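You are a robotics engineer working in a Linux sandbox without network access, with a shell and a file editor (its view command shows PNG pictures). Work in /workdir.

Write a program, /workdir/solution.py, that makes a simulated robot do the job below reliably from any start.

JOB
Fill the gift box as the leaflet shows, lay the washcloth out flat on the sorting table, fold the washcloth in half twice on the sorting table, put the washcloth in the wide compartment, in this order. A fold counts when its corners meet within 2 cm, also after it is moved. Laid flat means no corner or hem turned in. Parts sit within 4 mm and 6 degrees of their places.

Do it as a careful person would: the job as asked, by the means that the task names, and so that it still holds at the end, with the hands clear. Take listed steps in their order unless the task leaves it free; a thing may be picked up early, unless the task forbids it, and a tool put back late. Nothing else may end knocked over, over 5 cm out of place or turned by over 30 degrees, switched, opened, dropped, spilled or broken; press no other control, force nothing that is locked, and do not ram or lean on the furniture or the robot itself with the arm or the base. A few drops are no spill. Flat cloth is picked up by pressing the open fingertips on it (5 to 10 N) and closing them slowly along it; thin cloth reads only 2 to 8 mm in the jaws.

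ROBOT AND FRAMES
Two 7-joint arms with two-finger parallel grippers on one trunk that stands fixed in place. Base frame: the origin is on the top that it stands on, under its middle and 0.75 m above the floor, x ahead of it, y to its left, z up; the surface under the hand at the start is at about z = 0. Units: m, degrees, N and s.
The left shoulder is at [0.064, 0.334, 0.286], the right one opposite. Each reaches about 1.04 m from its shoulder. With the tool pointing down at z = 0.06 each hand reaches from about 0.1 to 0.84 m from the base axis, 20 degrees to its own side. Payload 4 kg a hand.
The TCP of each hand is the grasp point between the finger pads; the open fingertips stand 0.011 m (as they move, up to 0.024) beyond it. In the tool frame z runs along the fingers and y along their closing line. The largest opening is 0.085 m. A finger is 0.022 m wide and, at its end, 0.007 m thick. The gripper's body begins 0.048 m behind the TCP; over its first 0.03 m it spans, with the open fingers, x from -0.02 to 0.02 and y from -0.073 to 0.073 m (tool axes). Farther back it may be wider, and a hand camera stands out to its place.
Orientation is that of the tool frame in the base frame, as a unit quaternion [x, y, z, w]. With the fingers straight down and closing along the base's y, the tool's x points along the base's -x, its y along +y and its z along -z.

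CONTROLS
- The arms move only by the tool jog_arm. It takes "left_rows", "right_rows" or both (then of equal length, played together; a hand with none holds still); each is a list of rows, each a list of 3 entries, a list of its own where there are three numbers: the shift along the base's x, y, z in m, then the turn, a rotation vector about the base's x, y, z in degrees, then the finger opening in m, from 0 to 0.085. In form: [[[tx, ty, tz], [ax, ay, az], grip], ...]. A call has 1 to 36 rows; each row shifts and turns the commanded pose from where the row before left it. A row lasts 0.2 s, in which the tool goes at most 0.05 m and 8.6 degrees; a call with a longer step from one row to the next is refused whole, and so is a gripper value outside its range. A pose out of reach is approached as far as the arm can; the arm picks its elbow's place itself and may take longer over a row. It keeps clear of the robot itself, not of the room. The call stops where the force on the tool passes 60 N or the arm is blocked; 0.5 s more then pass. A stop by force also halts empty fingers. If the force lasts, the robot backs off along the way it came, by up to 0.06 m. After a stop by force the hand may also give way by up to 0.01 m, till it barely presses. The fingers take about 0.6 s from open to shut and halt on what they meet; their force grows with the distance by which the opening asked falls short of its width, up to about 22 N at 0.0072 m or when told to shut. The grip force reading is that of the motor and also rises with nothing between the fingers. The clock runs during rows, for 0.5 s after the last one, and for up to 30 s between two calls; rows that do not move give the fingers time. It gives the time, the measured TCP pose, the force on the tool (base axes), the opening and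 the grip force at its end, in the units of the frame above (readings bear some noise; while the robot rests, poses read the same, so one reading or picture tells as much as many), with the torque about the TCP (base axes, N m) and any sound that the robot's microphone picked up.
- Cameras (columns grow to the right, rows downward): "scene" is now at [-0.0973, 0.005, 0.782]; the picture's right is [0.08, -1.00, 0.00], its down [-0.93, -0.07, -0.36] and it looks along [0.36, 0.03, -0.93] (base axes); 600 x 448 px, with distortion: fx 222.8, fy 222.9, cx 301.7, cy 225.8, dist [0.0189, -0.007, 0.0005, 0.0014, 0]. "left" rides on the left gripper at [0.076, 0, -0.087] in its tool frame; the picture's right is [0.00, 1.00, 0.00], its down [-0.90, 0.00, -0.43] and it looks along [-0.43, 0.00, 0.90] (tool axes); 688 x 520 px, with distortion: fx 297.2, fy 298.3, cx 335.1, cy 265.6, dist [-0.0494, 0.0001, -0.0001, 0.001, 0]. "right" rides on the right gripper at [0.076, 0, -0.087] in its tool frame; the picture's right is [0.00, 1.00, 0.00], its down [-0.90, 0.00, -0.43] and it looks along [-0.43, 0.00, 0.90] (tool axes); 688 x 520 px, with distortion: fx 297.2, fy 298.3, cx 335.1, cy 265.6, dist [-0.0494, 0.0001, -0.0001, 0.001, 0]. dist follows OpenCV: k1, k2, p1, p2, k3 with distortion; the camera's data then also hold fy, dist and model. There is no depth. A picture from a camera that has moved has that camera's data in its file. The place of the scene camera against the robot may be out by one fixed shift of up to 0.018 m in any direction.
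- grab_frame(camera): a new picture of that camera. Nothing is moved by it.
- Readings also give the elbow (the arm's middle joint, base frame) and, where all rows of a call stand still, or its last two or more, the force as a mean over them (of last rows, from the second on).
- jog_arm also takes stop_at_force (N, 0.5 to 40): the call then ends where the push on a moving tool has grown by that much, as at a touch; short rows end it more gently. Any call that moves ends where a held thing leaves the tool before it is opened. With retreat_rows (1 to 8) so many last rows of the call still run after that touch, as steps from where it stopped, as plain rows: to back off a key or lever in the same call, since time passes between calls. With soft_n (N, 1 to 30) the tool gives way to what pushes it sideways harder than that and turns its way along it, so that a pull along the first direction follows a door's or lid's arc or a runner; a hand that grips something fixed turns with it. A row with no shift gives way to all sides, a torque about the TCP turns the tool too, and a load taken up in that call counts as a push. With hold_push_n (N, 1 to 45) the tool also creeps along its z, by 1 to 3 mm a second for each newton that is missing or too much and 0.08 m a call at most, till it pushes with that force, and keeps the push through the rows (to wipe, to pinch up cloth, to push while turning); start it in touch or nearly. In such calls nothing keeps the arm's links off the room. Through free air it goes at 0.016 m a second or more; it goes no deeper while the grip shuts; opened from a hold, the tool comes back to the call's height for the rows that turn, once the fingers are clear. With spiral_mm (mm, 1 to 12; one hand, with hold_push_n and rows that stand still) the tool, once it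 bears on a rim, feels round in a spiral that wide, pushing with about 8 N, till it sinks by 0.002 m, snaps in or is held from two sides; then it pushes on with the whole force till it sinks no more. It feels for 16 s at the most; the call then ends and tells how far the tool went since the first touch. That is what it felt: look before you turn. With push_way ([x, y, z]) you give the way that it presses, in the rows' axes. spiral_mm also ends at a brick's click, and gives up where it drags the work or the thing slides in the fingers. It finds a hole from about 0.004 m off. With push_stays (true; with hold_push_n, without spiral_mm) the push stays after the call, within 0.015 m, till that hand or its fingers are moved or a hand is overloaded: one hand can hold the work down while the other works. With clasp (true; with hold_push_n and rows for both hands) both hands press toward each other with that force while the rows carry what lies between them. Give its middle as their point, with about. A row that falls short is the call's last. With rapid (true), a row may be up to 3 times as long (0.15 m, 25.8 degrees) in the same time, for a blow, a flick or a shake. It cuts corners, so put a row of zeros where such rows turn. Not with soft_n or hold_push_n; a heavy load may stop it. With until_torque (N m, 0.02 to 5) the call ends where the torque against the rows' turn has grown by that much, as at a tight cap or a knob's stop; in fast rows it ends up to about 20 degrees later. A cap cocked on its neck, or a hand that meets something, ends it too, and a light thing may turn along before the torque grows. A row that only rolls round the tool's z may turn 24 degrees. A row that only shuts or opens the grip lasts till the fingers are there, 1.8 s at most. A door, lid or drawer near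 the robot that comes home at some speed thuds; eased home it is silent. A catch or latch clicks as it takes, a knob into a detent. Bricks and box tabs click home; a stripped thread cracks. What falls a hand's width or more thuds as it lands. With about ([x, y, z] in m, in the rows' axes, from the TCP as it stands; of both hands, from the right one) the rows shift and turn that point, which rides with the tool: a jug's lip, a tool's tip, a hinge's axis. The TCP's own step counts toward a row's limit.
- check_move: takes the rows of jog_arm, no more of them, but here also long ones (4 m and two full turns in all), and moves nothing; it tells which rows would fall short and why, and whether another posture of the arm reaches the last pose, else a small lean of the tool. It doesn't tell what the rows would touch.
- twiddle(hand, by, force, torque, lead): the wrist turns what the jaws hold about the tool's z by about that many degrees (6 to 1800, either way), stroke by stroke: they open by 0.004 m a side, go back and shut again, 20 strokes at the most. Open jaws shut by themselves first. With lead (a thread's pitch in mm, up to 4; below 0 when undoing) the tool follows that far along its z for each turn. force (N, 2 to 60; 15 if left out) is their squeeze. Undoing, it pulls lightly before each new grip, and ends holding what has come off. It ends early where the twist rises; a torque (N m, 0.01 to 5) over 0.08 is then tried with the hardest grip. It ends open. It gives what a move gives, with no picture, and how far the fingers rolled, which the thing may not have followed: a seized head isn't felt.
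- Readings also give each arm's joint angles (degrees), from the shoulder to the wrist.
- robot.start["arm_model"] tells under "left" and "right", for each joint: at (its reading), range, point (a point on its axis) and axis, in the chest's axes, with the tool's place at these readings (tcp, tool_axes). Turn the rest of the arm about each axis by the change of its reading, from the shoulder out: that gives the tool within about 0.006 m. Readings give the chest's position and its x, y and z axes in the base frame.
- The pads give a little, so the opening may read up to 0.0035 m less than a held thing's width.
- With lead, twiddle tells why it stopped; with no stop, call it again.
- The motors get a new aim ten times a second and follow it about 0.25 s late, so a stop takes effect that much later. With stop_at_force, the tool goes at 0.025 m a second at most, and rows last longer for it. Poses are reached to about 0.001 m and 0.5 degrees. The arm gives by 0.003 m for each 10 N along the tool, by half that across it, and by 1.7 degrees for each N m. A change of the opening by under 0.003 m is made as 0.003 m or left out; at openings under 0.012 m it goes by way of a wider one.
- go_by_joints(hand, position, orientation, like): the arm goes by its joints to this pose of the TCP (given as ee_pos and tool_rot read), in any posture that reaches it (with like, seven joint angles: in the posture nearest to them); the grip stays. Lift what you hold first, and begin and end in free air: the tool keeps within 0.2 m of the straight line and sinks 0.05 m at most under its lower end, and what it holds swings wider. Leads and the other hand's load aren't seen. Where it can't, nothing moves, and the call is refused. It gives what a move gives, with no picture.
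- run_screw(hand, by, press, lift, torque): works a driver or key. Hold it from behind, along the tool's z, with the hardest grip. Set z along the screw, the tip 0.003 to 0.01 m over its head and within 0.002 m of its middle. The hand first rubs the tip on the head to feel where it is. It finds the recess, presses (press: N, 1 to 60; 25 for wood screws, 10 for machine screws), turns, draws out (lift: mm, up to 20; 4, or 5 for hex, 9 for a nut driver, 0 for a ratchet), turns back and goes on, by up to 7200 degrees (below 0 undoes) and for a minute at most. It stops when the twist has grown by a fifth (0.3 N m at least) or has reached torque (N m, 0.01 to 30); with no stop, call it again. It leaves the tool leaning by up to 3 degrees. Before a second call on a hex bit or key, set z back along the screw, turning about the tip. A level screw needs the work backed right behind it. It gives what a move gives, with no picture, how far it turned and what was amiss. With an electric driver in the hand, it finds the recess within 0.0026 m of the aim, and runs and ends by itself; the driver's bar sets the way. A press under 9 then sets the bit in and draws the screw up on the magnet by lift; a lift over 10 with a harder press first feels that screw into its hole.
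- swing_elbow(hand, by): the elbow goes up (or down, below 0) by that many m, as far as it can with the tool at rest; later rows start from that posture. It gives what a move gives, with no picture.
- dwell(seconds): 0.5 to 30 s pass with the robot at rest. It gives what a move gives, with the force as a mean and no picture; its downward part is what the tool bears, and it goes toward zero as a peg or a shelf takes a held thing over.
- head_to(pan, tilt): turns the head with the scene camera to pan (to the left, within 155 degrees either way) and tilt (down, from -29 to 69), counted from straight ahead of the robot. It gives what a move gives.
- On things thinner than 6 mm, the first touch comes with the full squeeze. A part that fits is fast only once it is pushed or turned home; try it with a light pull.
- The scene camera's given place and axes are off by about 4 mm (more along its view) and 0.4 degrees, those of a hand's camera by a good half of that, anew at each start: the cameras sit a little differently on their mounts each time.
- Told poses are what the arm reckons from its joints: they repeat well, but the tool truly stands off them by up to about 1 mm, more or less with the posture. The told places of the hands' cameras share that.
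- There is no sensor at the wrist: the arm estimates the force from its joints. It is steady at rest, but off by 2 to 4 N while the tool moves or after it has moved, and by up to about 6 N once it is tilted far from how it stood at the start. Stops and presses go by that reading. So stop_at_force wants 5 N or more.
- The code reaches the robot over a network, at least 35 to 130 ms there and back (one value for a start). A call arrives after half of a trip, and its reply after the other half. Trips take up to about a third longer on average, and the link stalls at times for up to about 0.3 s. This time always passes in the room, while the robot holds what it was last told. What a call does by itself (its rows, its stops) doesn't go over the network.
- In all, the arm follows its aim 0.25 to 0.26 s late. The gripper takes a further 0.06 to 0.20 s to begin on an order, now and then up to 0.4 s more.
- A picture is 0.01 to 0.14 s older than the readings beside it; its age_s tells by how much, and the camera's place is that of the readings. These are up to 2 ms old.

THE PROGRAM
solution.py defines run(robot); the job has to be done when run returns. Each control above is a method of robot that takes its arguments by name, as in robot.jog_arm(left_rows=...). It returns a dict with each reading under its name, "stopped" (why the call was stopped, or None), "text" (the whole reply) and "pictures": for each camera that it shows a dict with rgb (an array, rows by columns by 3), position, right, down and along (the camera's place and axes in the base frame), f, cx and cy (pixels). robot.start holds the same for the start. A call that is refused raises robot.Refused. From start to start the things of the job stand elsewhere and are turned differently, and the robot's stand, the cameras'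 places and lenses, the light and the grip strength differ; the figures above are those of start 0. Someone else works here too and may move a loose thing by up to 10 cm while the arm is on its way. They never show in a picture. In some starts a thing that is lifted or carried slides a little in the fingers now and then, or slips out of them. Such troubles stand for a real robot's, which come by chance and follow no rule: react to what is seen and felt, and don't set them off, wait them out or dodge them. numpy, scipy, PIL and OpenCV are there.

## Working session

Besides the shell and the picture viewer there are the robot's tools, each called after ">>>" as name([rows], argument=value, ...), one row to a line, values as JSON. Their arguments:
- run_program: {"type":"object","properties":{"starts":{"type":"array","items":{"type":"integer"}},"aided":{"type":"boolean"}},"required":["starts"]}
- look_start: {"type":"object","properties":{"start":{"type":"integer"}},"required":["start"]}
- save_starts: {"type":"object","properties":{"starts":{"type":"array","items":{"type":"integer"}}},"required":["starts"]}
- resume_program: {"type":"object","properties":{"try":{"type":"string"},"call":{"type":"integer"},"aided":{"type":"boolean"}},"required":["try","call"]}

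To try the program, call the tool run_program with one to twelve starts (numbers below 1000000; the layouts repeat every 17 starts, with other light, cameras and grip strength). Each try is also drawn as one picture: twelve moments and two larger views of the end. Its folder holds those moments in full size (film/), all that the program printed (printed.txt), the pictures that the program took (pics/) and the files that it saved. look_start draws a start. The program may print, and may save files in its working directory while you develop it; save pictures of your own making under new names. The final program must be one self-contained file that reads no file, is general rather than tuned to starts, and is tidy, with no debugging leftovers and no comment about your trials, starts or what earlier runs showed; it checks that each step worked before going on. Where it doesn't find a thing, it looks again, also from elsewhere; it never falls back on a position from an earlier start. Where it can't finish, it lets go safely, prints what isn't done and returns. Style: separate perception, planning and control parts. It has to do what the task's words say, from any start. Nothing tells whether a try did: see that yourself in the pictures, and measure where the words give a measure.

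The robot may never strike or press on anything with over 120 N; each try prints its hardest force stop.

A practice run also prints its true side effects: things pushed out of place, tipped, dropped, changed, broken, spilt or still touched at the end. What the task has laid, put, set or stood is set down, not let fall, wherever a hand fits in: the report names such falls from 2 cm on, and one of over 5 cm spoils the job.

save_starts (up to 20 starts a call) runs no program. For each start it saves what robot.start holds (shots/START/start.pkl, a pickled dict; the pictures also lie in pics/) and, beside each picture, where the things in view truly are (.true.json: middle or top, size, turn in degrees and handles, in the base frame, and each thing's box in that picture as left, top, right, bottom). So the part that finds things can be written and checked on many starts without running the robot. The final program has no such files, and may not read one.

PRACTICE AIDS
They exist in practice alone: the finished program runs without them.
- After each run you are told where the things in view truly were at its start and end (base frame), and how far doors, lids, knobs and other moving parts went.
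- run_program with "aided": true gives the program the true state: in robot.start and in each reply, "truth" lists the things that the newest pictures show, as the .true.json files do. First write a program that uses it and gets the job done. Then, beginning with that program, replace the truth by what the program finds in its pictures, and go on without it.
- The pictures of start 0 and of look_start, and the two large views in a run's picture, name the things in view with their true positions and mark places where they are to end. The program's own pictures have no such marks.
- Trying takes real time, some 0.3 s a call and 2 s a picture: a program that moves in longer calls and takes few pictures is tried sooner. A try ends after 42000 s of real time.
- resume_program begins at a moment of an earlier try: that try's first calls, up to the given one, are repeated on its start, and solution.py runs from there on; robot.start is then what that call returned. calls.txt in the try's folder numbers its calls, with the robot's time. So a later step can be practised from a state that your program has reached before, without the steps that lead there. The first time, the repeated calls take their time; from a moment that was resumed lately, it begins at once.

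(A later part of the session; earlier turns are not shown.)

```bash
cd /workdir && wc -l src/*.py && cat src/a_head.py src/b_geometry.py src/c_control.py
```

```text
    44 src/a_head.py
   158 src/b_geometry.py
   197 src/c_control.py
   118 src/d_view.py
   151 src/e_shapes.py
   178 src/f_parts.py
   163 src/h_cloth_seen.py
   166 src/j_room.py
   144 src/k_box_plan.py
   347 src/k_cloth_plan.py
   131 src/n_worker.py
   200 src/o_box_job.py
   394 src/p_cloth_job.py
    78 src/y_debug.py
    19 src/z_main.py
  2488 total
"""Fill the gift box as its leaflet shows, then flatten, fold and pack the washcloth.

Parts: geometry, control (Arms), perception (views, box, parts, leaflet, cloth), planning
(Room and the plan_* functions) and the job itself. Units are metres, degrees and newtons.
"""
import copy
import itertools
import math
from contextlib import suppress
from dataclasses import dataclass, replace
from functools import cached_property, lru_cache

import cv2
import numpy as np
from scipy import ndimage
from scipy.optimize import least_squares, linear_sum_assignment
from scipy.spatial.transform import Rotation

HANDS = ("left", "right")
OTHER = {"left": "right", "right": "left"}

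# The robot's own build.
SHOULDER = {"left": np.array([0.06, 0.33, 0.286]), "right": np.array([0.06, -0.33, 0.286])}
UPPER_ARM, FOREARM, WRIST_TO_TCP = 0.4208, 0.3143, 0.3095
POST_RADIUS = 0.046
WIDE_OPEN = 0.085
CAMERA_OFFSET, CAMERA_HEIGHT = 0.076, 0.087

# The things of the job.
BOX_HALF = np.array([0.089, 0.1425])
BOX_FLOOR, BOX_RIM, BOX_WALL = 0.010, 0.056, 0.003
DIVIDER, WIDE_MIDDLE, NARROW_MIDDLE = -0.034, 0.0535, -0.0875
BOARD_TOP = 0.006
LONG_STRIP, SHORT_STRIP, STRIP_HEIGHT, STRIP_THICKNESS = 0.170, 0.102, 0.04, 0.003
HOLDER_FLOOR, SLOT_OFFSET = 0.008, 0.029
JAR_RADIUS, JAR_HEIGHT, LID_RADIUS = 0.0225, 0.067, 0.0185
LEAFLET_HALF_WIDTH, LEAFLET_DEPTH, LEAFLET_RIDGE, LEAFLET_HEIGHT = 0.21, 0.193, 0.157, 0.265
CLOTH_SIDE = 0.264


class Failed(Exception):
    """A step did not work out; the text says which."""


# ======================================================================================
# Geometry
# ======================================================================================

UP = np.array([0.0, 0.0, 1.0])


def unit(angle):
    """Level unit vector at a bearing."""
    return np.array([math.cos(math.radians(angle)), math.sin(math.radians(angle)), 0.0])


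def bearing(vector):
    return math.degrees(math.atan2(vector[1], vector[0]))


def wrap(angle, period=360.0):
    return (angle + period / 2) % period - period / 2


def at_height(point, z):
    return np.array([point[0], point[1], z])


def span(a, b):
    """Level distance between two points."""
    return math.hypot(a[0] - b[0], a[1] - b[1])


def crossing(a, along_a, b, along_b):
    """Where two level lines meet."""
    return a + along_a * np.cross(b - a, along_b)[2] / (np.cross(along_a, along_b)[2] or 1e-9)


@dataclass
class Frame:
    """A frame with u along its yaw, v to the left of that and z up.

    `lean` is a level vector: the way its z leans, as long as the angle.
    """
    origin: np.ndarray
    yaw: float
    lean: np.ndarray = (0.0, 0.0, 0.0)

    @property
    def tilt(self):
        return math.hypot(*self.lean)

    @property
    def axes(self):
        level = np.array([unit(self.yaw), unit(self.yaw + 90), UP])
        if not self.tilt:
            return level
        return Rotation.from_rotvec(np.cross(UP, self.lean), degrees=True).apply(level)

    def moved(self, shift, turn=0.0, pitch=0.0, roll=0.0):
        """Shifted along its own axes, turned, and leant toward its u and its v."""
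        return Frame(self.to_base(shift), self.yaw + turn,
                     self.lean + pitch * unit(self.yaw) + roll * unit(self.yaw + 90))

    def carried(self, old, new):
        """Where this frame gets to when what it stands on goes from `old` to `new`."""
        return Frame(new.to_base(old.to_local(self.origin)), self.yaw + new.yaw - old.yaw, self.lean)

    def at(self, u, v, z=0.0):
        return self.to_base(np.array([u, v, z]))

    def to_base(self, points):
        return self.origin + np.asarray(points) @ self.axes

    def to_local(self, points):
        return (np.asarray(points) - self.origin) @ self.axes.T


def finger_length(opening):
    """How far the fingertips stand beyond the TCP."""
    return 0.024 - 0.013 * (opening / WIDE_OPEN) ** 2


@dataclass
class Pose:
    """A hand that points down, turned by `yaw` and then leant, with its opening.

    The camera sits on the side opposite to `yaw` and the fingers close square to it.
    `lean` is a level vector: the way the fingers point, as long as their angle.
    """
    p: np.ndarray
    yaw: float
    lean: np.ndarray = (0.0, 0.0, 0.0)
    grip: float = 0.0

    @property
    def rot(self):
        tilt = Rotation.from_rotvec(np.cross(self.lean, UP), degrees=True)
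        turn = Rotation.from_euler("z", self.yaw, degrees=True)
        return (tilt * turn).as_matrix() @ np.diag([-1.0, 1.0, -1.0])

    @property
    def tip(self):
        return self.p + self.rot[:, 2] * finger_length(self.grip)

    @classmethod
    def from_tip(cls, tip, yaw, lean=(0.0, 0.0, 0.0), grip=0.0):
        pose = cls(np.asarray(tip, float), yaw, np.asarray(lean, float), grip)
        return pose.shifted(-pose.rot[:, 2] * finger_length(grip))

    @classmethod
    def from_rotation(cls, p, rot, near_yaw, grip):
        way = rot[:, 2]
        lean = unit(bearing(way)) * math.degrees(math.acos(np.clip(-way[2], -1, 1)))
        upright = Rotation.from_rotvec(np.cross(UP, lean), degrees=True).apply(rot[:, 0])
        return cls(np.array(p, float), near_yaw + wrap(bearing(-upright) - near_yaw), lean, grip)

    def shifted(self, by):
        return replace(self, p=self.p + by)

    def raised(self, by):
        return self.shifted(UP * by)

    def opened(self, grip):
        return replace(self, grip=grip)

    def blend(self, other, share):
        def mix(a, b):
            return (1 - share) * np.asarray(a) + share * np.asarray(b)
        return Pose(mix(self.p, other.p), float(mix(self.yaw, other.yaw)),
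                    mix(self.lean, other.lean), other.grip)


def turn_between(a, b):
    return Rotation.from_matrix(b.rot @ a.rot.T).as_rotvec(degrees=True)


def wrist_of(pose):
    return pose.p - WRIST_TO_TCP * pose.rot[:, 2]


def highest_elbow(hand, pose):
    arm = wrist_of(pose) - SHOULDER[hand]
    length = np.linalg.norm(arm)
    along = arm / length
    across = UP - along * along[2]
    part = min(UPPER_ARM, (length ** 2 + UPPER_ARM ** 2 - FOREARM ** 2) / (2 * length))
    return (SHOULDER[hand] + along * part
            + across / np.linalg.norm(across) * math.sqrt(UPPER_ARM ** 2 - part ** 2))


def wrist_bearing(hand, pose):
    """Bearing of the wrist from the shoulder; the yaw has one turn of travel from there."""
    return bearing(wrist_of(pose) - SHOULDER[hand])


def wound(hand, pose):
    """The same pose with its yaw counted within the travel of the last joint."""
    start = wrist_bearing(hand, pose)
    return replace(pose, yaw=start + (pose.yaw - start) % 360)


# ======================================================================================
# Control
# ======================================================================================

class Stopped(Failed):
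    """A move ended before its goal."""


class Arms:
    """Moves the hands through poses and keeps the latest readings."""

    ROWS_PER_CALL = 36
    TURN_PER_ROW = 8.0
    ARRIVED = 0.02
    THINNEST = 0.0013

    def __init__(self, robot):
        self.robot = robot
        self.reading = robot.start
        self.mount = {camera: np.zeros(6) for camera in (*HANDS, "scene")}
        self.cast = {camera: np.ones(3) for camera in (*HANDS, "scene")}
        self.grip = {hand: min(self.opening(hand), WIDE_OPEN) for hand in HANDS}
        self.yaw = dict.fromkeys(HANDS, 0.0)
        self.yaw = {hand: wound(hand, self.pose(hand)).yaw for hand in HANDS}
        self.aim = {hand: self.pose(hand) for hand in HANDS}

    def pose(self, hand):
        rot = Rotation.from_quat(self.reading[hand + "_tool_rot"]).as_matrix()
        return Pose.from_rotation(self.reading[hand + "_ee_pos"], rot, self.yaw[hand],
                                  self.grip[hand])

    def commanded(self, hand):
        """Where the next rows start: the last aim, unless the hand is plainly somewhere else."""
        aim, now = self.aim[hand], self.pose(hand)
        near = math.dist(aim.p, now.p) < 0.0012 and np.linalg.norm(turn_between(aim, now)) < 0.7
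        return aim.opened(now.grip) if near else now

    def opening(self, hand):
        return self.reading[hand + "_opening"]

    def force(self, hand):
        return np.array(self.reading[hand + "_ft_force"])

    def grips_something(self, hand):
        return self.grip[hand] == 0 and self.opening(hand) > self.THINNEST

    def tips_apart(self):
        return np.linalg.norm(self.pose("left").tip - self.pose("right").tip)

    def _call(self, control, **arguments):
        try:
            return getattr(self.robot, control)(**arguments)
        except self.robot.Refused as refusal:
            raise Failed(f"{control} was refused: {refusal}") from refusal

    def look(self, camera):
        reply = self._call("grab_frame", camera=camera)
        log_picture(self, camera, reply) #DBG
        view = View(reply["pictures"][camera], self.cast[camera], self.reading.get(camera + "_opening"))
        return view.remounted(self.mount[camera])

    def wait(self, seconds):
        self.reading = self._call("dwell", seconds=seconds)

    def _steps(self, paths, step):
        """Cut the hands' paths, played leg by leg together, into poses one row apart."""
        steps = {hand: [self.commanded(hand)] for hand in paths}
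        for leg in zip(*paths.values()):
            starts = [poses[-1] for poses in steps.values()]
            count = max(math.ceil(max(
                np.linalg.norm(b.p - a.p) / step, 1e-6,
                math.hypot(abs(b.yaw - a.yaw) + 0.1 * np.linalg.norm(np.subtract(b.lean, a.lean)),
                           np.linalg.norm(np.subtract(b.lean, a.lean))) / self.TURN_PER_ROW))
                for a, b in zip(starts, leg))
            for poses, a, b in zip(steps.values(), starts, leg):
                poses += [a.blend(b, (k + 1) / count) for k in range(count)]
        return steps

    @staticmethod
    def _rows(poses):
        return [[(b.p - a.p).tolist(), turn_between(a, b).tolist(), float(b.grip)]
                for a, b in zip(poses, poses[1:])]

    def _play(self, steps, **options):
        """One call. Returns why it ended early, or None."""
        rows = {hand + "_rows": self._rows(poses) for hand, poses in steps.items()}
        self.reading = self._call("jog_arm", **rows, **options)
        trouble = self.reading["stopped"]
        for hand, poses in steps.items():
            now = self.pose(hand)
            nearest = min(poses[::-1], key=lambda q: np.linalg.norm(q.p - now.p)
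                          + 0.002 * abs(wrap(q.yaw - now.yaw)))
            self.yaw[hand] = nearest.yaw
            self.aim[hand] = self.pose(hand) if trouble else poses[-1]
            self.grip[hand] = nearest.grip if trouble else poses[-1].grip
            slack = 0.3 if "out of reach" in self.reading["text"] else 1.0
            if not trouble and (np.linalg.norm(poses[-1].p - now.p) > self.ARRIVED * slack
                                or np.linalg.norm(turn_between(now, poses[-1])) > 12 * slack):
                trouble = f"the {hand} arm fell short"
        log_jog(self, steps, trouble) #DBG
        return trouble

    def move(self, paths, step=0.045, **options):
        """Follow `paths` ({hand: [poses]}) at `step` metres a row; raises Stopped."""
        steps = self._steps(paths, step)
        for first in range(0, len(next(iter(steps.values()))) - 1, self.ROWS_PER_CALL):
            trouble = self._play({hand: poses[first:first + self.ROWS_PER_CALL + 1]
                                  for hand, poses in steps.items()}, **options)
            if trouble:
                raise Stopped(trouble)

    def carry(self, paths, step):
        """Like move; arms that get in each other's way make for the goal again with raised elbows."""
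        for hand in paths:
            self.raise_elbow(hand)
        try:
            self.move(paths, step)
        except Stopped:
            if self.reading["stopped"]:
                raise
            for hand in paths:
                self.raise_elbow(hand)
            self.move({hand: path[-1:] for hand, path in paths.items()}, step)

    def go(self, hand, *poses, step=0.045, **options):
        self.move({hand: list(poses)}, step, **options)

    def probe(self, goals, force=5.0, step=0.02):
        """Creep toward `goals` ({hand: pose}); True if a hand met resistance on the way."""
        return self._feel({hand: [goal] for hand, goal in goals.items()}, force, step)

    def creep(self, hand, poses, force, step=0.02):
        """Like probe, for one hand along several poses."""
        return self._feel({hand: poses}, force, step)

    def _feel(self, paths, force, step):
        try:
            self.move(paths, step, stop_at_force=force)
        except Stopped:
            if not self.reading["stopped"]:
                raise
            return True
        return False

    def trim(self, hand):
        """Make up for what the hand lags behind its aim, sideways and in yaw."""
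        aim, now = self.commanded(hand), self.pose(hand)
        self.go(hand, replace(aim, p=aim.p + at_height(aim.p - now.p, 0), yaw=2 * aim.yaw - now.yaw))
        self.aim[hand] = aim
        print("   trim", np.round(ab((aim.p - now.p) * 1e3), 1), "%.2f" % (aim.yaw - now.yaw), "->", np.round(ab((aim.p - self.pose(hand).p) * 1e3), 1), "%.2f" % (aim.yaw - self.pose(hand).yaw)) #DBG

    def press(self, hand, poses, force):
        """Play `poses`, one to a row, while the hand bears on what is under it."""
        now = self.pose(hand)
        poses = [pose.shifted(now.p - poses[0].p) for pose in poses]
        rows = [[(b.tip - a.tip).tolist(), [0.0, 0.0, 0.0], float(b.grip)]
                for a, b in zip(poses[:1] * 2 + poses, poses[:1] + poses)]
        self.reading = self._call("jog_arm", **{hand + "_rows": rows}, hold_push_n=force)
        self.grip[hand] = poses[-1].grip

    def raise_elbow(self, hand):
        """The elbow drifts over many moves, which would run the shoulder into its stop."""
        drift = math.dist(self.reading[hand + "_elbow"], highest_elbow(hand, self.pose(hand)))
        if drift > 0.08:
            before = self.reading[hand + "_joint angles"] #DBG
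            self.reading = self._call("swing_elbow", hand=hand, by=0.3)
            print("   elbow", hand, "%.3f -> %.3f" % (drift, math.dist(self.reading[hand + "_elbow"], highest_elbow(hand, self.pose(hand)))), before, self.reading[hand + "_joint angles"], ab(self.pose(hand).p)) #DBG

    def unwind(self, hand, pose):
        """Go to `pose` by the joints if the arm has rolled over; only for hands in free air."""
        there = math.dist(self.pose(hand).p, pose.p) < self.ARRIVED
        if there and abs(self.reading[hand + "_joint angles"][2]) < 45:
            return
        sign, way = (1 if hand == "right" else -1), wrist_bearing(hand, pose)
        print("   unwind", hand, self.reading[hand + "_joint angles"]) #DBG
        self.reading = self._call("go_by_joints", hand=hand, position=pose.p.tolist(),
                                  orientation=Rotation.from_matrix(pose.rot).as_quat().tolist(),
                                  like=[sign * way, 18, 0, 93, 0, 71, sign * (pose.yaw - way - 180)])
        print("   ->", self.reading[hand + "_joint angles"]) #DBG
        self.yaw[hand] = pose.yaw
        self.aim[hand] = self.pose(hand)

    def set_grip(self, hand, opening):
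        self.go(hand, self.commanded(hand).opened(opening))

    def can_follow(self, paths):
        """Ask the robot whether the paths are in reach and clear of its own body."""
        steps = self._steps(paths, 0.045)
        count = len(next(iter(steps.values()))) - 1
        picks = np.unique(np.linspace(0, count, min(count, 24) + 1).round().astype(int))
        rows = {hand + "_rows": self._rows([poses[k] for k in picks])
                for hand, poses in steps.items()}
        text = self._call("check_move", **rows)["text"]
        if "every row is in reach" not in text: print("   check:", text[:260]) #DBG
        return "every row is in reach" in text
```

```bash
cd /workdir && cat src/o_box_job.py src/n_worker.py src/z_main.py
```

```text
# ======================================================================================
# The job: the gift box
# ======================================================================================

class BoxWork(Worker):
    """The right hand puts the parts into the box one by one."""

    # Where to look for parts and with which yaw, in the box's frame. Strips are seen at a slant.
    JAR_VANTAGES = ((0.22, -0.02, 90), (0.25, 0.08, 270), (0.05, -0.05, 90), (0.35, -0.1, 90))
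    STRIP_VANTAGES = ((0.21, 0.15, 270), (0.22, -0.1, 90), (0.1, 0.05, 180), (0.3, 0.05, 0))

    def __init__(self, arms, room):
        super().__init__(arms, room)
        self.placed = []

    def note_jars(self, view):
        """Keep track of the jars that are still to be packed."""
        jars = self.room.jars
        for colour in COLOURS.keys() - {part.colour for part in self.placed}:
            known = jars[colour].origin if colour in jars else self.room.box.at(0.22, -0.07)
            for place in sorted(spot_jars(view, colour), key=lambda place: span(place, known)):
                lid = span(place, known) < 0.3 and outline_jar([view], colour, place)
                if lid and lid_shows(view, colour, lid):
                    jars[colour] = lid
                    break

    def look_around(self, vantage=JAR_VANTAGES[0]):
        """A picture of the parts from high above."""
        u, v, turn = vantage
        box = self.room.box
        view = self.look_at("right", box.at(u, v), 0.36, [box.yaw + turn, box.yaw + turn + 180])
        self.note_jars(view)
        return view

    def find_strip(self, part):
        """Measure a strip from beside its middle, where both ends show alike."""
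        for vantage in self.STRIP_VANTAGES:
            view, box = self.look_around(vantage), self.room.box
            strip = spot_strip(view, part.length, box.at(0.16, 0.03), 0.2, box, 0.45)
            print("  rough", strip and true_part(part, strip), DBG["strip_fit"].pieces) #DBG
            if strip is None:
                continue
            nearer = math.copysign(1, strip.to_local(view.position)[1])
            for side in (nearer, -nearer):
                view = self.look_at("right", strip.at(0, side * 0.045), 0.14, [strip.yaw - side * 90])
                close = spot_strip(view, part.length, strip.origin, 0.024, box, 0.7)
                print("  fine", close and true_part(part, close), DBG["strip_fit"].pieces) #DBG
                if close:
                    return close
        raise Failed(f"the {part.name} is not in sight")

    def find_jar(self, part):
        """Measure a jar's lid from two sides."""
        for vantage in (None, *self.JAR_VANTAGES):
            if vantage:
                self.look_around(vantage)
            if part.colour not in self.room.jars:
                continue
            views, lid = [], self.room.jars[part.colour]
            for turn in (90, 180):
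                yaws = [self.room.box.yaw + turn + half for half in (0, 180)]
                views.append(self.look_from("right", plan_hover(self.room, lid.origin, yaws)))
                lid = fit_lid(views, part.colour, outline_jar(views, part.colour, lid.origin))
                print("  lid", lid and (true_part(part, lid), DBG["lid_fit"].pieces)) #DBG
                if lid is None:
                    break
            else:
                upright = Frame(lid.origin, 0.0) if lid.tilt < 5 else None
                return fit_lid(views, part.colour, upright, (0.01, 0.01, 0.005, 0, 0, 0)) or lid
        raise Failed(f"the {part.name} is not in sight")

    def take(self, part, grasp, start):
        """Grip the part; returns the grasp as it came out."""
        arms = self.arms
        pose = grasp.pose(start, grasp.wide)
        self.travel("right", pose.shifted(start.axes[2] * 0.06))
        if part.colour and not lid_shows(arms.look("right"), part.colour, start):
            raise Failed("it has been moved")
        arms.go("right", pose.shifted(start.axes[2] * 0.03))
        if arms.probe({"right": pose}, force=8.0):
            raise Failed("something is in the fingers' way")
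        arms.set_grip("right", 0.0)
        print("  gripped", arms.opening("right"), arms.force("right")) #DBG
        self.check_held(part)
        return grasp.as_taken(start, arms.pose("right"))

    def holds(self, part):
        return self.arms.grip["right"] == 0 and -0.0016 < self.arms.opening("right") - part.width < 0.003

    def check_held(self, part):
        if not self.holds(part):
            raise Failed("it is not in the fingers")

    def seat(self, part, grasp, end):
        """Lower the part till it stands; where it catches, try a little to the side."""
        arms = self.arms
        for along, across in JAR_OFFSETS if part.colour else STRIP_OFFSETS:
            seat = grasp.pose(end.moved((along, across, 0)))
            if along or across:
                above = arms.pose("right").p[2] - seat.p[2] + 0.005
                arms.go("right", arms.commanded("right").raised(0.005), seat.raised(above))
            arms.creep("right", [seat], 7.0, 0.02 if part.colour else 0.0018)
            self.check_held(part)
            print("  seat %.4f" % (arms.pose("right").p[2] - seat.p[2]), along, across, arms.force("right"), bool(arms.reading["stopped"])) #DBG
            if arms.pose("right").p[2] - seat.p[2] < 0.01:
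                return
        raise Failed("it does not go in")

    def let_go(self, grasp):
        loose = self.arms.commanded("right").opened(grasp.loose)
        self.arms.go("right", loose, loose.raised(0.01), loose.raised(0.025), loose.raised(0.09))

    def carry(self, part, grasp, start, end):
        poses = plan_carry(grasp, part, start, end)
        self.arms.go("right", *poses[:2], step=0.025)
        self.arms.go("right", *poses[2:], step=0.035)
        self.check_held(part)

    def set_in(self, part, grasp, end):
        arms = self.arms
        turn = round((end.yaw - part.goal(self.room.box).yaw) / 15) * 15
        self.follow_box(arms.look("right"))
        print("  above", true_in_hand(part, grasp, end, arms)) #DBG
        end = part.goal(self.room.box).moved((0, 0, 0), turn)
        first, *entry = plan_entry(grasp, part, end)
        arms.go("right", first.raised(0.016), first.raised(0.008), step=0.02)
        if arms.creep("right", [first] + entry, force=7.0) and not part.colour:
            arms.look("right"); print("  caught", true_in_hand(part, grasp, end, arms)) #DBG
            raise Failed("it catches on the rim")
        arms.trim("right")
        self.seat(part, grasp, end)
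        print("   end off", np.round(ab((arms.pose("right").p - grasp.pose(end).p) * 1e3), 1), "%.2f" % (arms.pose("right").yaw - grasp.pose(end).yaw)) #DBG
        self.let_go(grasp)

    def check_place(self, part):
        """Look at the part from where the hand has drawn back to, and from two more places."""
        above = self.arms.commanded("right")
        for side in (0, 1, -1) if part.colour else (1, -1):
            if side:
                self.arms.go("right", plan_aside(above, self.room.box, side))
            view = self.arms.look("right")
            self.follow_box(view)
            goal = part.goal(self.room.box)
            stands = jar_stands(view, part.colour, goal) if part.colour else strip_stands(view, part.length, goal)
            print("  placed", true_part(part, goal), stands, DBG["stands"]) #DBG
            if stands:
                return
        raise Failed("it does not stand in its place")

    def hand_back(self, part, grasp, start):
        """Stand a part that sits askew in the fingers down, to take it anew: a strip in its
        holder, a jar in the wide compartment."""
        arms = self.arms
        if part.colour:
            start = Frame(self.room.box.at(0, WIDE_MIDDLE, BOX_FLOOR + part.height), start.yaw)
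        pose, over = arms.commanded("right"), plan_carry(grasp, part, start, start)[-1]
        arms.go("right", pose.raised(over.p[2] - pose.p[2]), over, over.raised(-0.04), step=0.03)
        arms.probe({"right": grasp.pose(start)}, force=7.0)
        arms.look("right"); print("  handed back", arms.pose("right").p[2] - grasp.pose(start).p[2], true_in_hand(part, grasp, start, arms)) #DBG
        self.let_go(grasp)

    def back_off(self):
        """Open the fingers a little and draw them straight out."""
        pose = self.arms.pose("right")
        pose = pose.opened(max(pose.grip, min(self.arms.opening("right") + 0.01, WIDE_OPEN)))
        with suppress(Stopped):
            self.arms.go("right", pose, pose.raised(max(0.0, 0.16 - pose.p[2])), step=0.025)

    def pack(self, part):
        seen = self.find_jar(part) if part.colour else self.find_strip(part)
        self.room.jars.pop(part.colour, None)
        grasp, start, end = plan_grasp(self.room, part, seen, part.goal(self.room.box))
        grasp, box = self.take(part, grasp, start), self.room.box
        try:
            self.carry(part, grasp, start, end)
            self.set_in(part, grasp, end)
        except Failed:
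            if self.holds(part):
                self.hand_back(part, grasp, start.carried(box, self.room.box))
            raise
        self.room.note_packed(part)
        self.check_place(part)
        self.placed.append(part)

    def fill(self, parts):
        self.park("left")
        for part in parts:
            print(part.name, "t", self.arms.reading["t"]) #DBG
            for _ in range(5):
                try:
                    self.pack(part)
                    break
                except Failed as trouble:
                    print(f"The {part.name} needs another try: {trouble}")
                    self.back_off()
                    self.arms.look("right"); print("   truth", [(ab(t["centre"]), t["yaw"] + 45, t["tilt"]) for t in DBG["truth"].get(part.name)]) #DBG
            else:
                raise Failed(f"the {part.name} is not in the box")


# ======================================================================================
# The job: getting to know the table
# ======================================================================================

class Worker:
    """What the steps of the job share: the arms, the room and the ways between places."""

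    def __init__(self, arms, room):
        self.arms, self.room = arms, room

    def travel(self, hand, goal, step=0.045):
        """An arm that falls short gets a second go with its elbow raised."""
        with suppress(Stopped):
            return self.arms.go(hand, *plan_route(self.room, self.arms.pose(hand), goal), step=step)
        self.arms.raise_elbow(hand)
        self.arms.go(hand, *plan_route(self.room, self.arms.pose(hand), goal), step=step)

    def park(self, hand):
        arms = self.arms
        if span(arms.pose(hand).p, PARKED[hand].p) < 0.02:
            return
        try:
            self.travel(hand, PARKED[hand])
        except Stopped:
            if self.room.clearance(arms.pose(hand)) < 0.1 or arms.pose(hand).p[2] < 0.2:
                raise
        arms.raise_elbow(hand)
        arms.unwind(hand, PARKED[hand])

    def look_from(self, hand, pose):
        self.travel(hand, pose)
        return self.arms.look(hand)

    def look_at(self, hand, target, height, yaws):
        return self.look_from(hand, plan_view(self.room, hand, np.asarray(target), height, yaws))

    def follow_box(self, view):
        """Measure the box again in a picture of the right hand: it stands on a loose board."""
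        old = self.room.box
        fit = fit_box([view], old)
        print("  box", fit and (np.round((fit.frame.origin - old.origin) * 1e3, 1), "%.2f" % (fit.frame.yaw - old.yaw), fit.pieces)) #DBG
        if fit is None:
            target = old.at(0, 0, BOX_RIM)
            fit = spot_box(self.look_at("right", target, 0.35, [self.arms.pose("right").yaw]), target)
            if fit is None:
                raise Failed("the box is not in sight")
        self.room.move_box(fit.frame)

    def let_down(self):
        """Set down whatever the hands still hold right where they are, and raise them."""
        for hand in HANDS:
            with suppress(Failed):
                pose = self.arms.pose(hand)
                if self.arms.grips_something(hand):
                    self.arms.probe({hand: pose.raised(-pose.tip[2])})
                    self.arms.set_grip(hand, min(self.arms.opening(hand) + 0.015, WIDE_OPEN))
                pose = self.arms.pose(hand)
                self.arms.go(hand, pose.raised(max(0.0, 0.2 - pose.p[2])))

    def find_leaflet(self):
        """Look from high above, ahead of the robot first and then to the sides."""
        for x, y in ((0.3, -0.13), (0.3, 0.05), (0.4, -0.25), (0.2, -0.1), (0.45, 0.1)):
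            view = self.look_at("left", (x, y, 0), 0.5, (225, 180, 270))
            fit = spot_leaflet(view, (x, y))
            if fit:
                self.room.leaflet = fit.frame
                return
        raise Failed("the leaflet is not in sight")


class Survey(Worker):

    def rise(self):
        """Nothing is known of the table yet, so the hands first go straight up."""
        poses = {hand: self.arms.pose(hand) for hand in HANDS}
        with suppress(Stopped):
            self.arms.move({hand: [pose.raised(max(0.0, 0.36 - pose.p[2]))]
                            for hand, pose in poses.items()})

    def find_box(self):
        """Measure the box; its rim and floor also tell how the right camera sits and tints."""
        for x, y in ((0.38, -0.5), (0.3, -0.35), (0.5, -0.35), (0.25, -0.6), (0.5, -0.6)):
            overview = self.look_at("right", (x, y, 0), 0.45, (45, 90, 135))
            fit = spot_box(overview, (x, y))
            if fit:
                self.room.box = box = fit.frame
                views = [self.look_at("right", box.at(0.02, -0.05, BOX_RIM), height, [box.yaw + turn])
                         for height, turn in ((0.2, 90), (0.17, 180), (0.2, 270))]
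                fit = fit_box([overview] + views, box, mount_free=True)
            if fit:
                self.room.box, self.arms.mount["right"] = fit.frame, fit.mount
                self.arms.cast["right"] = white_of(views[0], fit.frame)
                print("box", ab(fit.frame.origin), fit.frame.yaw, fit.agreement, fit.mount) #DBG
                return
        raise Failed("the gift box is not in sight")

    def adjust_left_camera(self):
        box = self.room.box
        view = self.look_at("left", box.at(0, 0.03, BOX_RIM), 0.24, [box.yaw + 180, box.yaw + 270])
        fit = fit_box([view], box, NO_PLAY, mount_free=True)
        if fit:
            self.arms.mount["left"] = fit.mount
        self.arms.cast["left"] = white_of(view, box)

    def read_leaflet(self):
        for u, height in ((0.1, 0.27), (0.13, 0.23), (-0.1, 0.27), (0.0, 0.33)):
            leaflet = self.room.leaflet
            view = self.look_at("left", leaflet.at(u, 0, 0.04), height, [leaflet.yaw + 270])
            rows = read_plan(view, leaflet)
            if rows:
                return rows
            self.find_leaflet()
        raise Failed("the leaflet's plan could not be read")

    def explore(self, look_at_parts):
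        """Find everything on the table; returns the rows of jars that the leaflet shows."""
        for tries_left in (2, 1, 0):
            try:
                self.rise()
                self.find_leaflet()
                self.park("left")
                self.find_box()
                look_at_parts()
                self.adjust_left_camera()
                return self.read_leaflet()
            except Failed as trouble:
                if not tries_left:
                    raise
                print("Looking around once more:", trouble)


# ======================================================================================
# The whole job
# ======================================================================================

def run(robot):
    arms, room = Arms(robot), Room()
    survey, box, cloth = Survey(arms, room), BoxWork(arms, room), ClothWork(arms, room)
    left_to_do = ["fill the gift box", "lay the washcloth flat, fold it twice and put it in the box"]
    try:
        box.fill(plan_parts(survey.explore(box.look_around)))
        del left_to_do[0]
        print("BOX DONE", arms.reading["t"]) #DBG
        cloth.pack()
        print("Done: the box is filled and the folded washcloth lies in its wide compartment.")
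    except Exception as trouble:
        import traceback; print(traceback.format_exc()[-900:]) #DBG
        print(f"Not done: {'; '.join(left_to_do)} ({trouble}).")
    survey.let_down()
    print("end", arms.reading["t"]) #DBG
```

```bash
cd /workdir && cat src/p_cloth_job.py
```

```text
# ======================================================================================
# The job: the washcloth
# ======================================================================================

class ClothWork(Worker):

    def check_held(self, *hands):
        if not all(map(self.arms.grips_something, hands)):
            raise Failed("the cloth slipped out of the fingers")

    def survey(self, hand, target, height=0.38, z=0.004, yaws=(45, 225, 135, 90, 180, 270)):
        """The cloth's whole outline, looked for at `target` first and then elsewhere."""
        for attempt in range(4):
            pose = plan_view(self.room, hand, at_height(target, 0), height, yaws)
            outline = find_cloth(self.look_from(hand, pose), self.room, z)
            log_outline(self.arms, hand, outline) #DBG
            if outline is not None and (outline.whole or attempt > 1):
                return outline
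            if outline is None:
                outline = find_cloth(self.arms.look("scene"), self.room)
            if outline is not None:
                target = outline.centre
            height, yaws = height + 0.03, yaws[1:] + yaws[:1]
        raise Failed("the washcloth is not in sight")

    def gets_at(self, hand, pinch):
        return self.arms.can_follow({hand: [pinch.pose(pinch.opening, z) for z in (0.1, 0.0)]})

    def pinch(self, hand, pinch, corner=True, z=0.004):
        """Take the rim; a last look from close above corrects the aim at a corner."""
        above = pinch.pose(pinch.opening, pinch.height + 0.053)
        outline = find_cloth(self.look_from(hand, above), self.room, z)
        log_outline(self.arms, hand, outline) #DBG
        if outline is None or min(span(p, pinch.point) for p in outline.points) > 0.02:
            raise Failed("the cloth is no longer where it was seen")
        seen = outline.corner_near(pinch.point, 0.015) if corner else None
        return self.gather(hand, replace(pinch, point=seen.point) if seen else pinch)

    def gather(self, hand, pinch):
        """Press the open fingers on the cloth and close them along it."""
        arms = self.arms
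        for slant in (0, 6):
            pinch = replace(pinch, lean=pinch.lean + unit(pinch.inward) * slant)
            arms.go(hand, pinch.pose(pinch.opening, pinch.height))
            if not arms.probe({hand: pinch.pose(pinch.opening, -0.008)}):
                raise Failed("the fingers did not meet the table")
            z = arms.pose(hand).tip[2] #DBG
            openings = [*np.linspace(pinch.opening, 0.38 * pinch.opening, 4), 0.0, 0.0]
            arms.press(hand, [pinch.pose(opening) for opening in openings], force=8.0)
            print("  pinched", hand, "z %.4f" % z, "op", arms.opening(hand), "gf", arms.reading[hand + "_grip_force"], "lean", np.round(pinch.lean), true_gap(arms.pose(hand).tip)) #DBG
            if arms.grips_something(hand):
                return pinch
            arms.go(hand, arms.pose(hand).raised(0.015))
        raise Failed("the fingers did not catch the cloth")

    def let_go(self, *hands, opening=0.025):
        """Open the hands where they are and lift them off."""
        poses = {hand: self.arms.pose(hand).opened(opening) for hand in hands}
        with suppress(Stopped):
            self.arms.move({hand: [pose, pose, pose.raised(max(0.0, 0.1 - pose.p[2]))]
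                            for hand, pose in poses.items()})

    def give_up_hold(self):
        """Lower what the hands still hold onto the table, as far as they can, and let go."""
        paths = {}
        for hand in filter(self.arms.grips_something, HANDS):
            pose = self.arms.pose(hand)
            tip = self.spread.at(SIDE[hand] * 0.085, 0.03, 0.04)
            low = plan_pose(self.room, hand, tip, pose.yaw, grips=(0.025,))
            if low is not None and pose.p[2] > 0.08:
                low = low.opened(0.0)
                paths[hand] = [low.raised(pose.p[2] - low.p[2]), low]
        with suppress(Stopped):
            if paths:
                self.arms.move(paths, step=0.03)
        for hand in HANDS:
            self.let_go(hand)

    def first_pinch(self, outline, tried):
        """A pinch for the left hand at the most corner-like place of a crumpled cloth."""
        def promise(corner):
            return (min(corner.flaw, 2.5) - 15 * span(corner.point, outline.centre)
                    + 3 * sum(span(corner.point, point) < 0.02 for point in tried))

        places = [(corner.point, corner.inward) for corner in sorted(outline.corners, key=promise)]
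        for index in range(0, len(outline.points), 15):
            middle, way = outline.line(index, -0.015, 0.015)
            places.append((middle, bearing(way) + 90))
        for point, inward in places:
            pinch = plan_pinch(self.room, "left", point, inward, lambda pinch: 0 < pinch.yaw < 200)
            if pinch and self.gets_at("left", pinch):
                tried.append(point)
                return pinch
        raise Failed("the cloth lies where no hand gets at it")

    def outline_at(self, hand, target, height, yaws):
        pose = plan_view(self.room, hand, at_height(target, 0), height, yaws)
        outline = find_cloth(self.look_from(hand, pose), self.room)
        log_outline(self.arms, hand, outline) #DBG
        if outline is None or not outline.corners:
            raise Failed("no corner of the cloth is in sight")
        return outline

    def trail(self, pinch):
        """Hang the cloth from the left hand and draw it out; returns its outline and far end."""
        arms, way = self.arms, self.lane[1]
        self.park("right")
        self.pinch("left", pinch)
        poses = plan_trail(self.room, self.lane)
        start = arms.pose("left")
        lift = start.blend(poses[0], 0.4)
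        arms.go("left", start.raised(0.04), lift.raised(0.3 - lift.p[2]), poses[0], step=0.035)
        arms.wait(0.6)
        arms.go("left", *poses[1:], step=0.03)
        self.check_held("left")
        held = arms.pose("left").tip
        outline = self.outline_at("right", held + unit(way) * 0.28, 0.25, [way + 90, way + 270])
        end = max(outline.corners, key=lambda corner: span(corner.point, held) - 0.01 * corner.flaw)
        print(" trail length %.3f" % span(end.point, held), "held", true_gap(held), "end", true_gap(end.point), "flaw %.1f" % end.flaw) #DBG
        return outline, end

    def take_corner_and_flank(self, pinch):
        """End with a corner in the left hand and the rim near the opposite one in the right.

        What hangs lowest is always a corner, and from a corner the cloth trails longest.
        """
        for attempt in range(5):
            outline, end = self.trail(pinch)
            held = self.arms.pose("left").tip
            if span(end.point, held) > (0.3 if attempt else 0.33):
                for pinch in plan_flank_pinches(self.room, outline, end, held):
                    if self.gets_at("right", pinch):
                        return self.pinch("right", pinch, corner=False)
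            self.park("right")
            self.let_go("left")
            pinch = plan_pinch(self.room, "left", end.point, end.inward,
                               lambda pinch: 0 < pinch.yaw < 200)
            if pinch is None:
                break
        raise Failed("no corner came free")

    def draw_out_hem(self, pinch):
        """Get both ends of a hem into the hands; returns the yaws that may leave it untwisted."""
        arms, spread = self.arms, self.spread
        pinch = self.take_corner_and_flank(pinch)
        paths = plan_drape(self.room, spread, max(pinch.yaw + spread.yaw - self.lane[1], 65))
        self.lift({hand: paths[hand][:2] for hand in HANDS})
        arms.look("left"); print("   hang", true_cloth(), [ab(arms.pose(h).tip) for h in HANDS]) #DBG
        arms.move({hand: paths[hand][2:] for hand in HANDS}, step=0.025)
        self.let_go("right")
        self.check_held("left")
        held = arms.pose("left").tip
        outline = self.outline_at("right", spread.at(0.015, 0.05), 0.22, [spread.yaw + 180])
        for corner in sorted(outline.corners, key=lambda corner: 0.015 * corner.flaw
                             - spread.to_local(corner.point)[1]):
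            length = span(corner.point, held)
            print("   apex", ab(corner.point), "len %.3f ang %.0f flaw %.1f" % (length, corner.angle, corner.flaw), true_gap(corner.point)) #DBG
            if corner.flaw < 2 and 0.18 < length < CLOTH_SIDE + 0.01 and spread.to_local(corner.point)[1] > 0:
                plan = plan_hem_pinch(self.room, "right", corner, held, spread)
                if plan:
                    self.pinch("right", plan[0])
                    return [{"left": spread.yaw + turn, "right": plan[1]} for turn in (0, 180)]
        raise Failed("no side corner landed in the open")

    def take_free_hem(self, outline):
        """Take both ends of a hem that lies open on the leaflet's side, if there is one."""
        for right, left in free_hems(outline):
            if abs(wrap(bearing(right.point - left.point) - self.spread.yaw)) > 50:
                continue
            plans = {"left": plan_hem_pinch(self.room, "left", left, right.point, self.spread),
                     "right": plan_hem_pinch(self.room, "right", right, left.point, self.spread)}
            if all(plans.values()):
                for hand, (pinch, _) in plans.items():
                    self.pinch(hand, pinch)
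                squares = {hand: square for hand, (_, square) in plans.items()}
                self.lift({hand: [pose] for hand, pose in plan_stretch(self.spread, squares, SLACK_HEM).items()})
                return squares, span(left.point, right.point) - CLOTH_SIDE + HEM_IN_HAND
        return None

    def lift(self, paths):
        """Raise the cloth in both hands onto `paths` without pulling it taut on the way."""
        ways = {}
        for hand, path in paths.items():
            part_way = self.arms.pose(hand).blend(path[0], 0.3)
            ways[hand] = [part_way.raised(0.15 - part_way.p[2])] + path
        self.arms.carry(ways, step=0.03)
        self.check_held(*HANDS)

    def feel_hem(self, choices):
        """The yaws at which the hem is longest, as a twist shortens it, and its length."""
        arms, felt = self.arms, []

        def slack(squares):
            return {hand: [pose] for hand, pose in plan_stretch(self.spread, squares, SLACK_HEM).items()}

        self.lift(slack(choices[0]))
        for squares in choices:
            arms.move(slack(squares))
            met = arms.probe(plan_stretch(self.spread, squares, HEM_IN_HAND + 0.008), 6.0, step=0.0015)
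            self.check_held(*HANDS)
            felt.append((arms.tips_apart() - 0.004 * len(felt), squares))
            print(" felt %.4f" % arms.tips_apart(), squares, met) #DBG
            arms.move(slack(squares))
            if not met:
                break
        length, squares = max(felt, key=lambda pair: pair[0])
        if length < HEM_IN_HAND - 0.03:
            raise Failed("the hands do not hold the ends of one hem")
        arms.move(slack(squares))
        return squares, length

    def lay_flat(self, squares, length):
        paths = plan_lay(self.room, self.spread, squares, min(length - 0.005, HEM_IN_HAND))
        self.arms.carry({hand: paths[hand][:2] for hand in HANDS}, step=0.025)
        self.arms.wait(0.6)
        self.arms.move({hand: paths[hand][2:] for hand in HANDS}, step=0.022)
        self.check_held(*HANDS)
        self.let_go(*HANDS)

    def make_room(self):
        self.park("right")
        self.find_leaflet()
        poses = plan_nudge(self.room)
        if poses:
            self.travel("left", poses[0])
            self.arms.go("left", poses[1], poses[1].blend(poses[0], 0.4).raised(0.03), step=0.012)
            self.find_leaflet()
        self.lane, self.spread = plan_lane(self.room), plan_spread(self.room)
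        self.strip = plan_strip(self.room, self.spread)
        print("lane", ab(self.lane[0]), self.lane[1], "spread", ab(self.spread.origin), self.spread.yaw + 45) #DBG

    def flatten(self):
        """Returns the flat cloth's frame and the pinches at its far corners."""
        tried, relaid = [], False
        for _ in range(18):
            try:
                self.park("right")
                outline = self.survey("left", self.spread.origin)
                print("survey t", self.arms.reading["t"], "area %.2f" % (outline.area / CLOTH_SIDE ** 2), "flat", flat_corners(outline) is not None, true_cloth()) #DBG
                if self.room.over_box(outline.centre):
                    self.fetch(outline)
                    continue
                plan = flat_corners(outline) and plan_far_pinches(self.room, outline, self.spread.yaw)
                if plan:
                    return plan
                hem = None if relaid else self.take_free_hem(outline)
                relaid = hem is not None
                self.lay_flat(*(hem or self.feel_hem(self.draw_out_hem(self.first_pinch(outline, tried)))))
            except Failed as trouble:
                print("Flattening starts over:", trouble)
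                self.give_up_hold()
        raise Failed("the washcloth did not come to lie flat")

    def corner_below(self, cameras, expected, within, flaw, z=0.004):
        """The outline and its corner near `expected`, seen by a hand that holds the cloth up."""
        for camera in cameras:
            outline = find_cloth(self.arms.look(camera), self.room, z)
            log_outline(self.arms, camera, outline) #DBG
            corner = outline and outline.corner_near(expected, within, flaw)
            if corner:
                print("   lower", camera, ab(corner.point - expected), true_gap(corner.point)) #DBG
                return outline, corner
        raise Failed("the corner to fold onto is not in sight")

    def approach(self, landings):
        self.arms.move({hand: landing.approach(self.room, hand) for hand, landing in landings.items()},
                       step=0.02)
        self.check_held(*landings)

    def release(self, landings):
        paths = {hand: landing.release(self.room, hand) for hand, landing in landings.items()}
        print("   land", {h: (ab(p[0].tip), np.round(ab(p[0].lean)[:2]).tolist()) for h, p in paths.items()}) #DBG
        self.arms.move({hand: path[:1] for hand, path in paths.items()}, step=0.012)
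        with suppress(Stopped):
            self.arms.move({hand: path[1:] for hand, path in paths.items()})

    def fold_first(self, cloth, plans):
        """Both hands take the far hem, draw the cloth away from the robot and fold it toward it."""
        note_order(cloth) #DBG
        strip = self.strip
        for hand, (pinch, _) in plans.items():
            self.pinch(hand, pinch)
        squares = {hand: square for hand, (_, square) in plans.items()}
        self.arms.move(plan_draw_back(self.room, cloth, strip, squares), step=0.02)
        self.check_held(*HANDS)
        lower = {hand: self.corner_below((hand, OTHER[hand]), strip.at(side * CLOTH_SIDE / 2, 0),
                                         0.06, 2)[1].point for hand, side in SIDE.items()}
        self.approach(first_fold_landings(lower, strip))
        for hand in HANDS:
            with suppress(Failed):
                lower[hand] = self.corner_below((hand,), lower[hand], 0.02, 1)[1].point
        self.release(first_fold_landings(lower, strip))

    def slide(self, poses):
        """Shift the cloth over the table under the left hand's open fingers."""
        self.travel("left", poses[0].raised(0.03))
        if not self.arms.probe({"left": poses[0].raised(-0.005)}):
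            raise Failed("the fingers did not meet the table")
        self.arms.press("left", poses, force=6.0)
        self.let_go("left", opening=poses[0].grip)

    def fold_second(self):
        """The left hand takes the end near the box, draws the cloth on and folds it back."""
        for _ in range(3):
            outline = self.check_fold(self.strip.at(0, 0.065), ONE_FOLD, (0.286, 0.145))
            strip, far = far_end(outline, self.strip.yaw)
            plan = plan_second_fold(self.room, far, strip.yaw)
            if plan:
                break
            self.slide(plan_slide(self.room, strip, far))
        else:
            raise Failed("the cloth stays too near the box")
        self.pinch("left", plan[0], corner=False)
        self.arms.go("left", *plan[1], step=0.02)
        self.check_held("left")
        outline, corner = self.corner_below(("left",), strip.at(-0.036, CLOTH_SIDE / 4), 0.05, 2, ONE_FOLD)
        landings = {"left": second_fold_landing(outline.along(corner, END_FROM_FOLD + 0.005), strip.yaw)}
        self.approach(landings)
        self.release(landings)

    def check_fold(self, target, z, most):
        """The folded cloth's outline. Corners that miss each other make it longer or wider."""
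        self.park("right")
        outline = self.survey("left", target, 0.26, z)
        _, sides = cloth_frame(outline, self.strip.yaw)
        print("  FOLD rect", np.round(sides, 4), "area %.4f" % outline.area, gaps()) #DBG
        if (sides > most).any() or outline.area < 0.73 * np.prod(most):
            raise Failed("the corners do not meet")
        return outline

    def view_compartment(self):
        box = self.room.box
        view = self.look_at("right", box.at(0, WIDE_MIDDLE), 0.25, [box.yaw + turn for turn in (90, 180, 270)])
        self.follow_box(view)
        return view

    def pad_in_box(self):
        """The pad's outline in the wide compartment; one that is not square has come apart."""
        box = self.room.box
        outline = find_cloth(self.view_compartment(), self.room, BOX_FLOOR + 0.014)
        log_outline(self.arms, "right", outline) #DBG
        if outline is None or not self.room.over_box(outline.centre):
            raise Failed("the cloth is not in the wide compartment")
        sides = cloth_frame(outline, box.yaw)[1]
        print("  INBOX", gaps(), np.round(self.room.box.to_local(true_corners()).mean(0), 3).tolist(), np.round(corner_stack(outline, self.room.box), 3), np.round(sides, 3), "area %.4f" % outline.area) #DBG
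        if sides.min() < 0.122 or sides.max() > 0.163:
            raise Failed("the folds have come apart")
        return outline

    def stow(self, outline):
        arms = self.arms
        self.park("left")
        self.view_compartment()
        pinch, poses, release = plan_stow(self.room, *cloth_frame(outline, self.strip.yaw + 90))
        self.pinch("right", pinch, corner=False, z=TWO_FOLDS)
        arms.go("right", *poses[:3], step=0.02)
        self.check_held("right")
        arms.go("right", *poses[3:6], step=0.02)
        arms.go("right", *poses[6:], step=0.012)
        self.check_held("right")
        arms.go("right", *release)

    def tuck(self):
        """The wall brings the corners together again that have drawn apart on the way."""
        stack = corner_stack(self.pad_in_box(), self.room.box)
        above, down, home, *away = plan_tuck(self.room.box, stack)
        self.travel("right", above)
        self.arms.go("right", down, step=0.012)
        self.arms.go("right", home, home, step=0.006)
        self.arms.go("right", *away, step=0.012)
        self.pad_in_box()

    def fetch(self, outline):
        """Take a cloth that has not come to lie as it should out of the box again."""
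        pinch, poses = plan_fetch(self.room, outline.centre, self.spread)
        self.park("left")
        self.travel("right", pinch.pose(pinch.opening, 0.1))
        self.gather("right", pinch)
        self.arms.go("right", *poses, step=0.03)
        self.let_go("right")

    def pack(self):
        self.make_room()
        for _ in range(6):
            cloth, plans = self.flatten()
            try:
                self.fold_first(cloth, plans)
                self.fold_second()
                self.stow(self.check_fold(self.strip.at(0.035, 0.065), TWO_FOLDS, (0.15, 0.145)))
                return self.tuck()
            except Failed as trouble:
                print("Folding starts over:", trouble)
                self.give_up_hold()
        raise Failed("the washcloth is not folded and packed")
```

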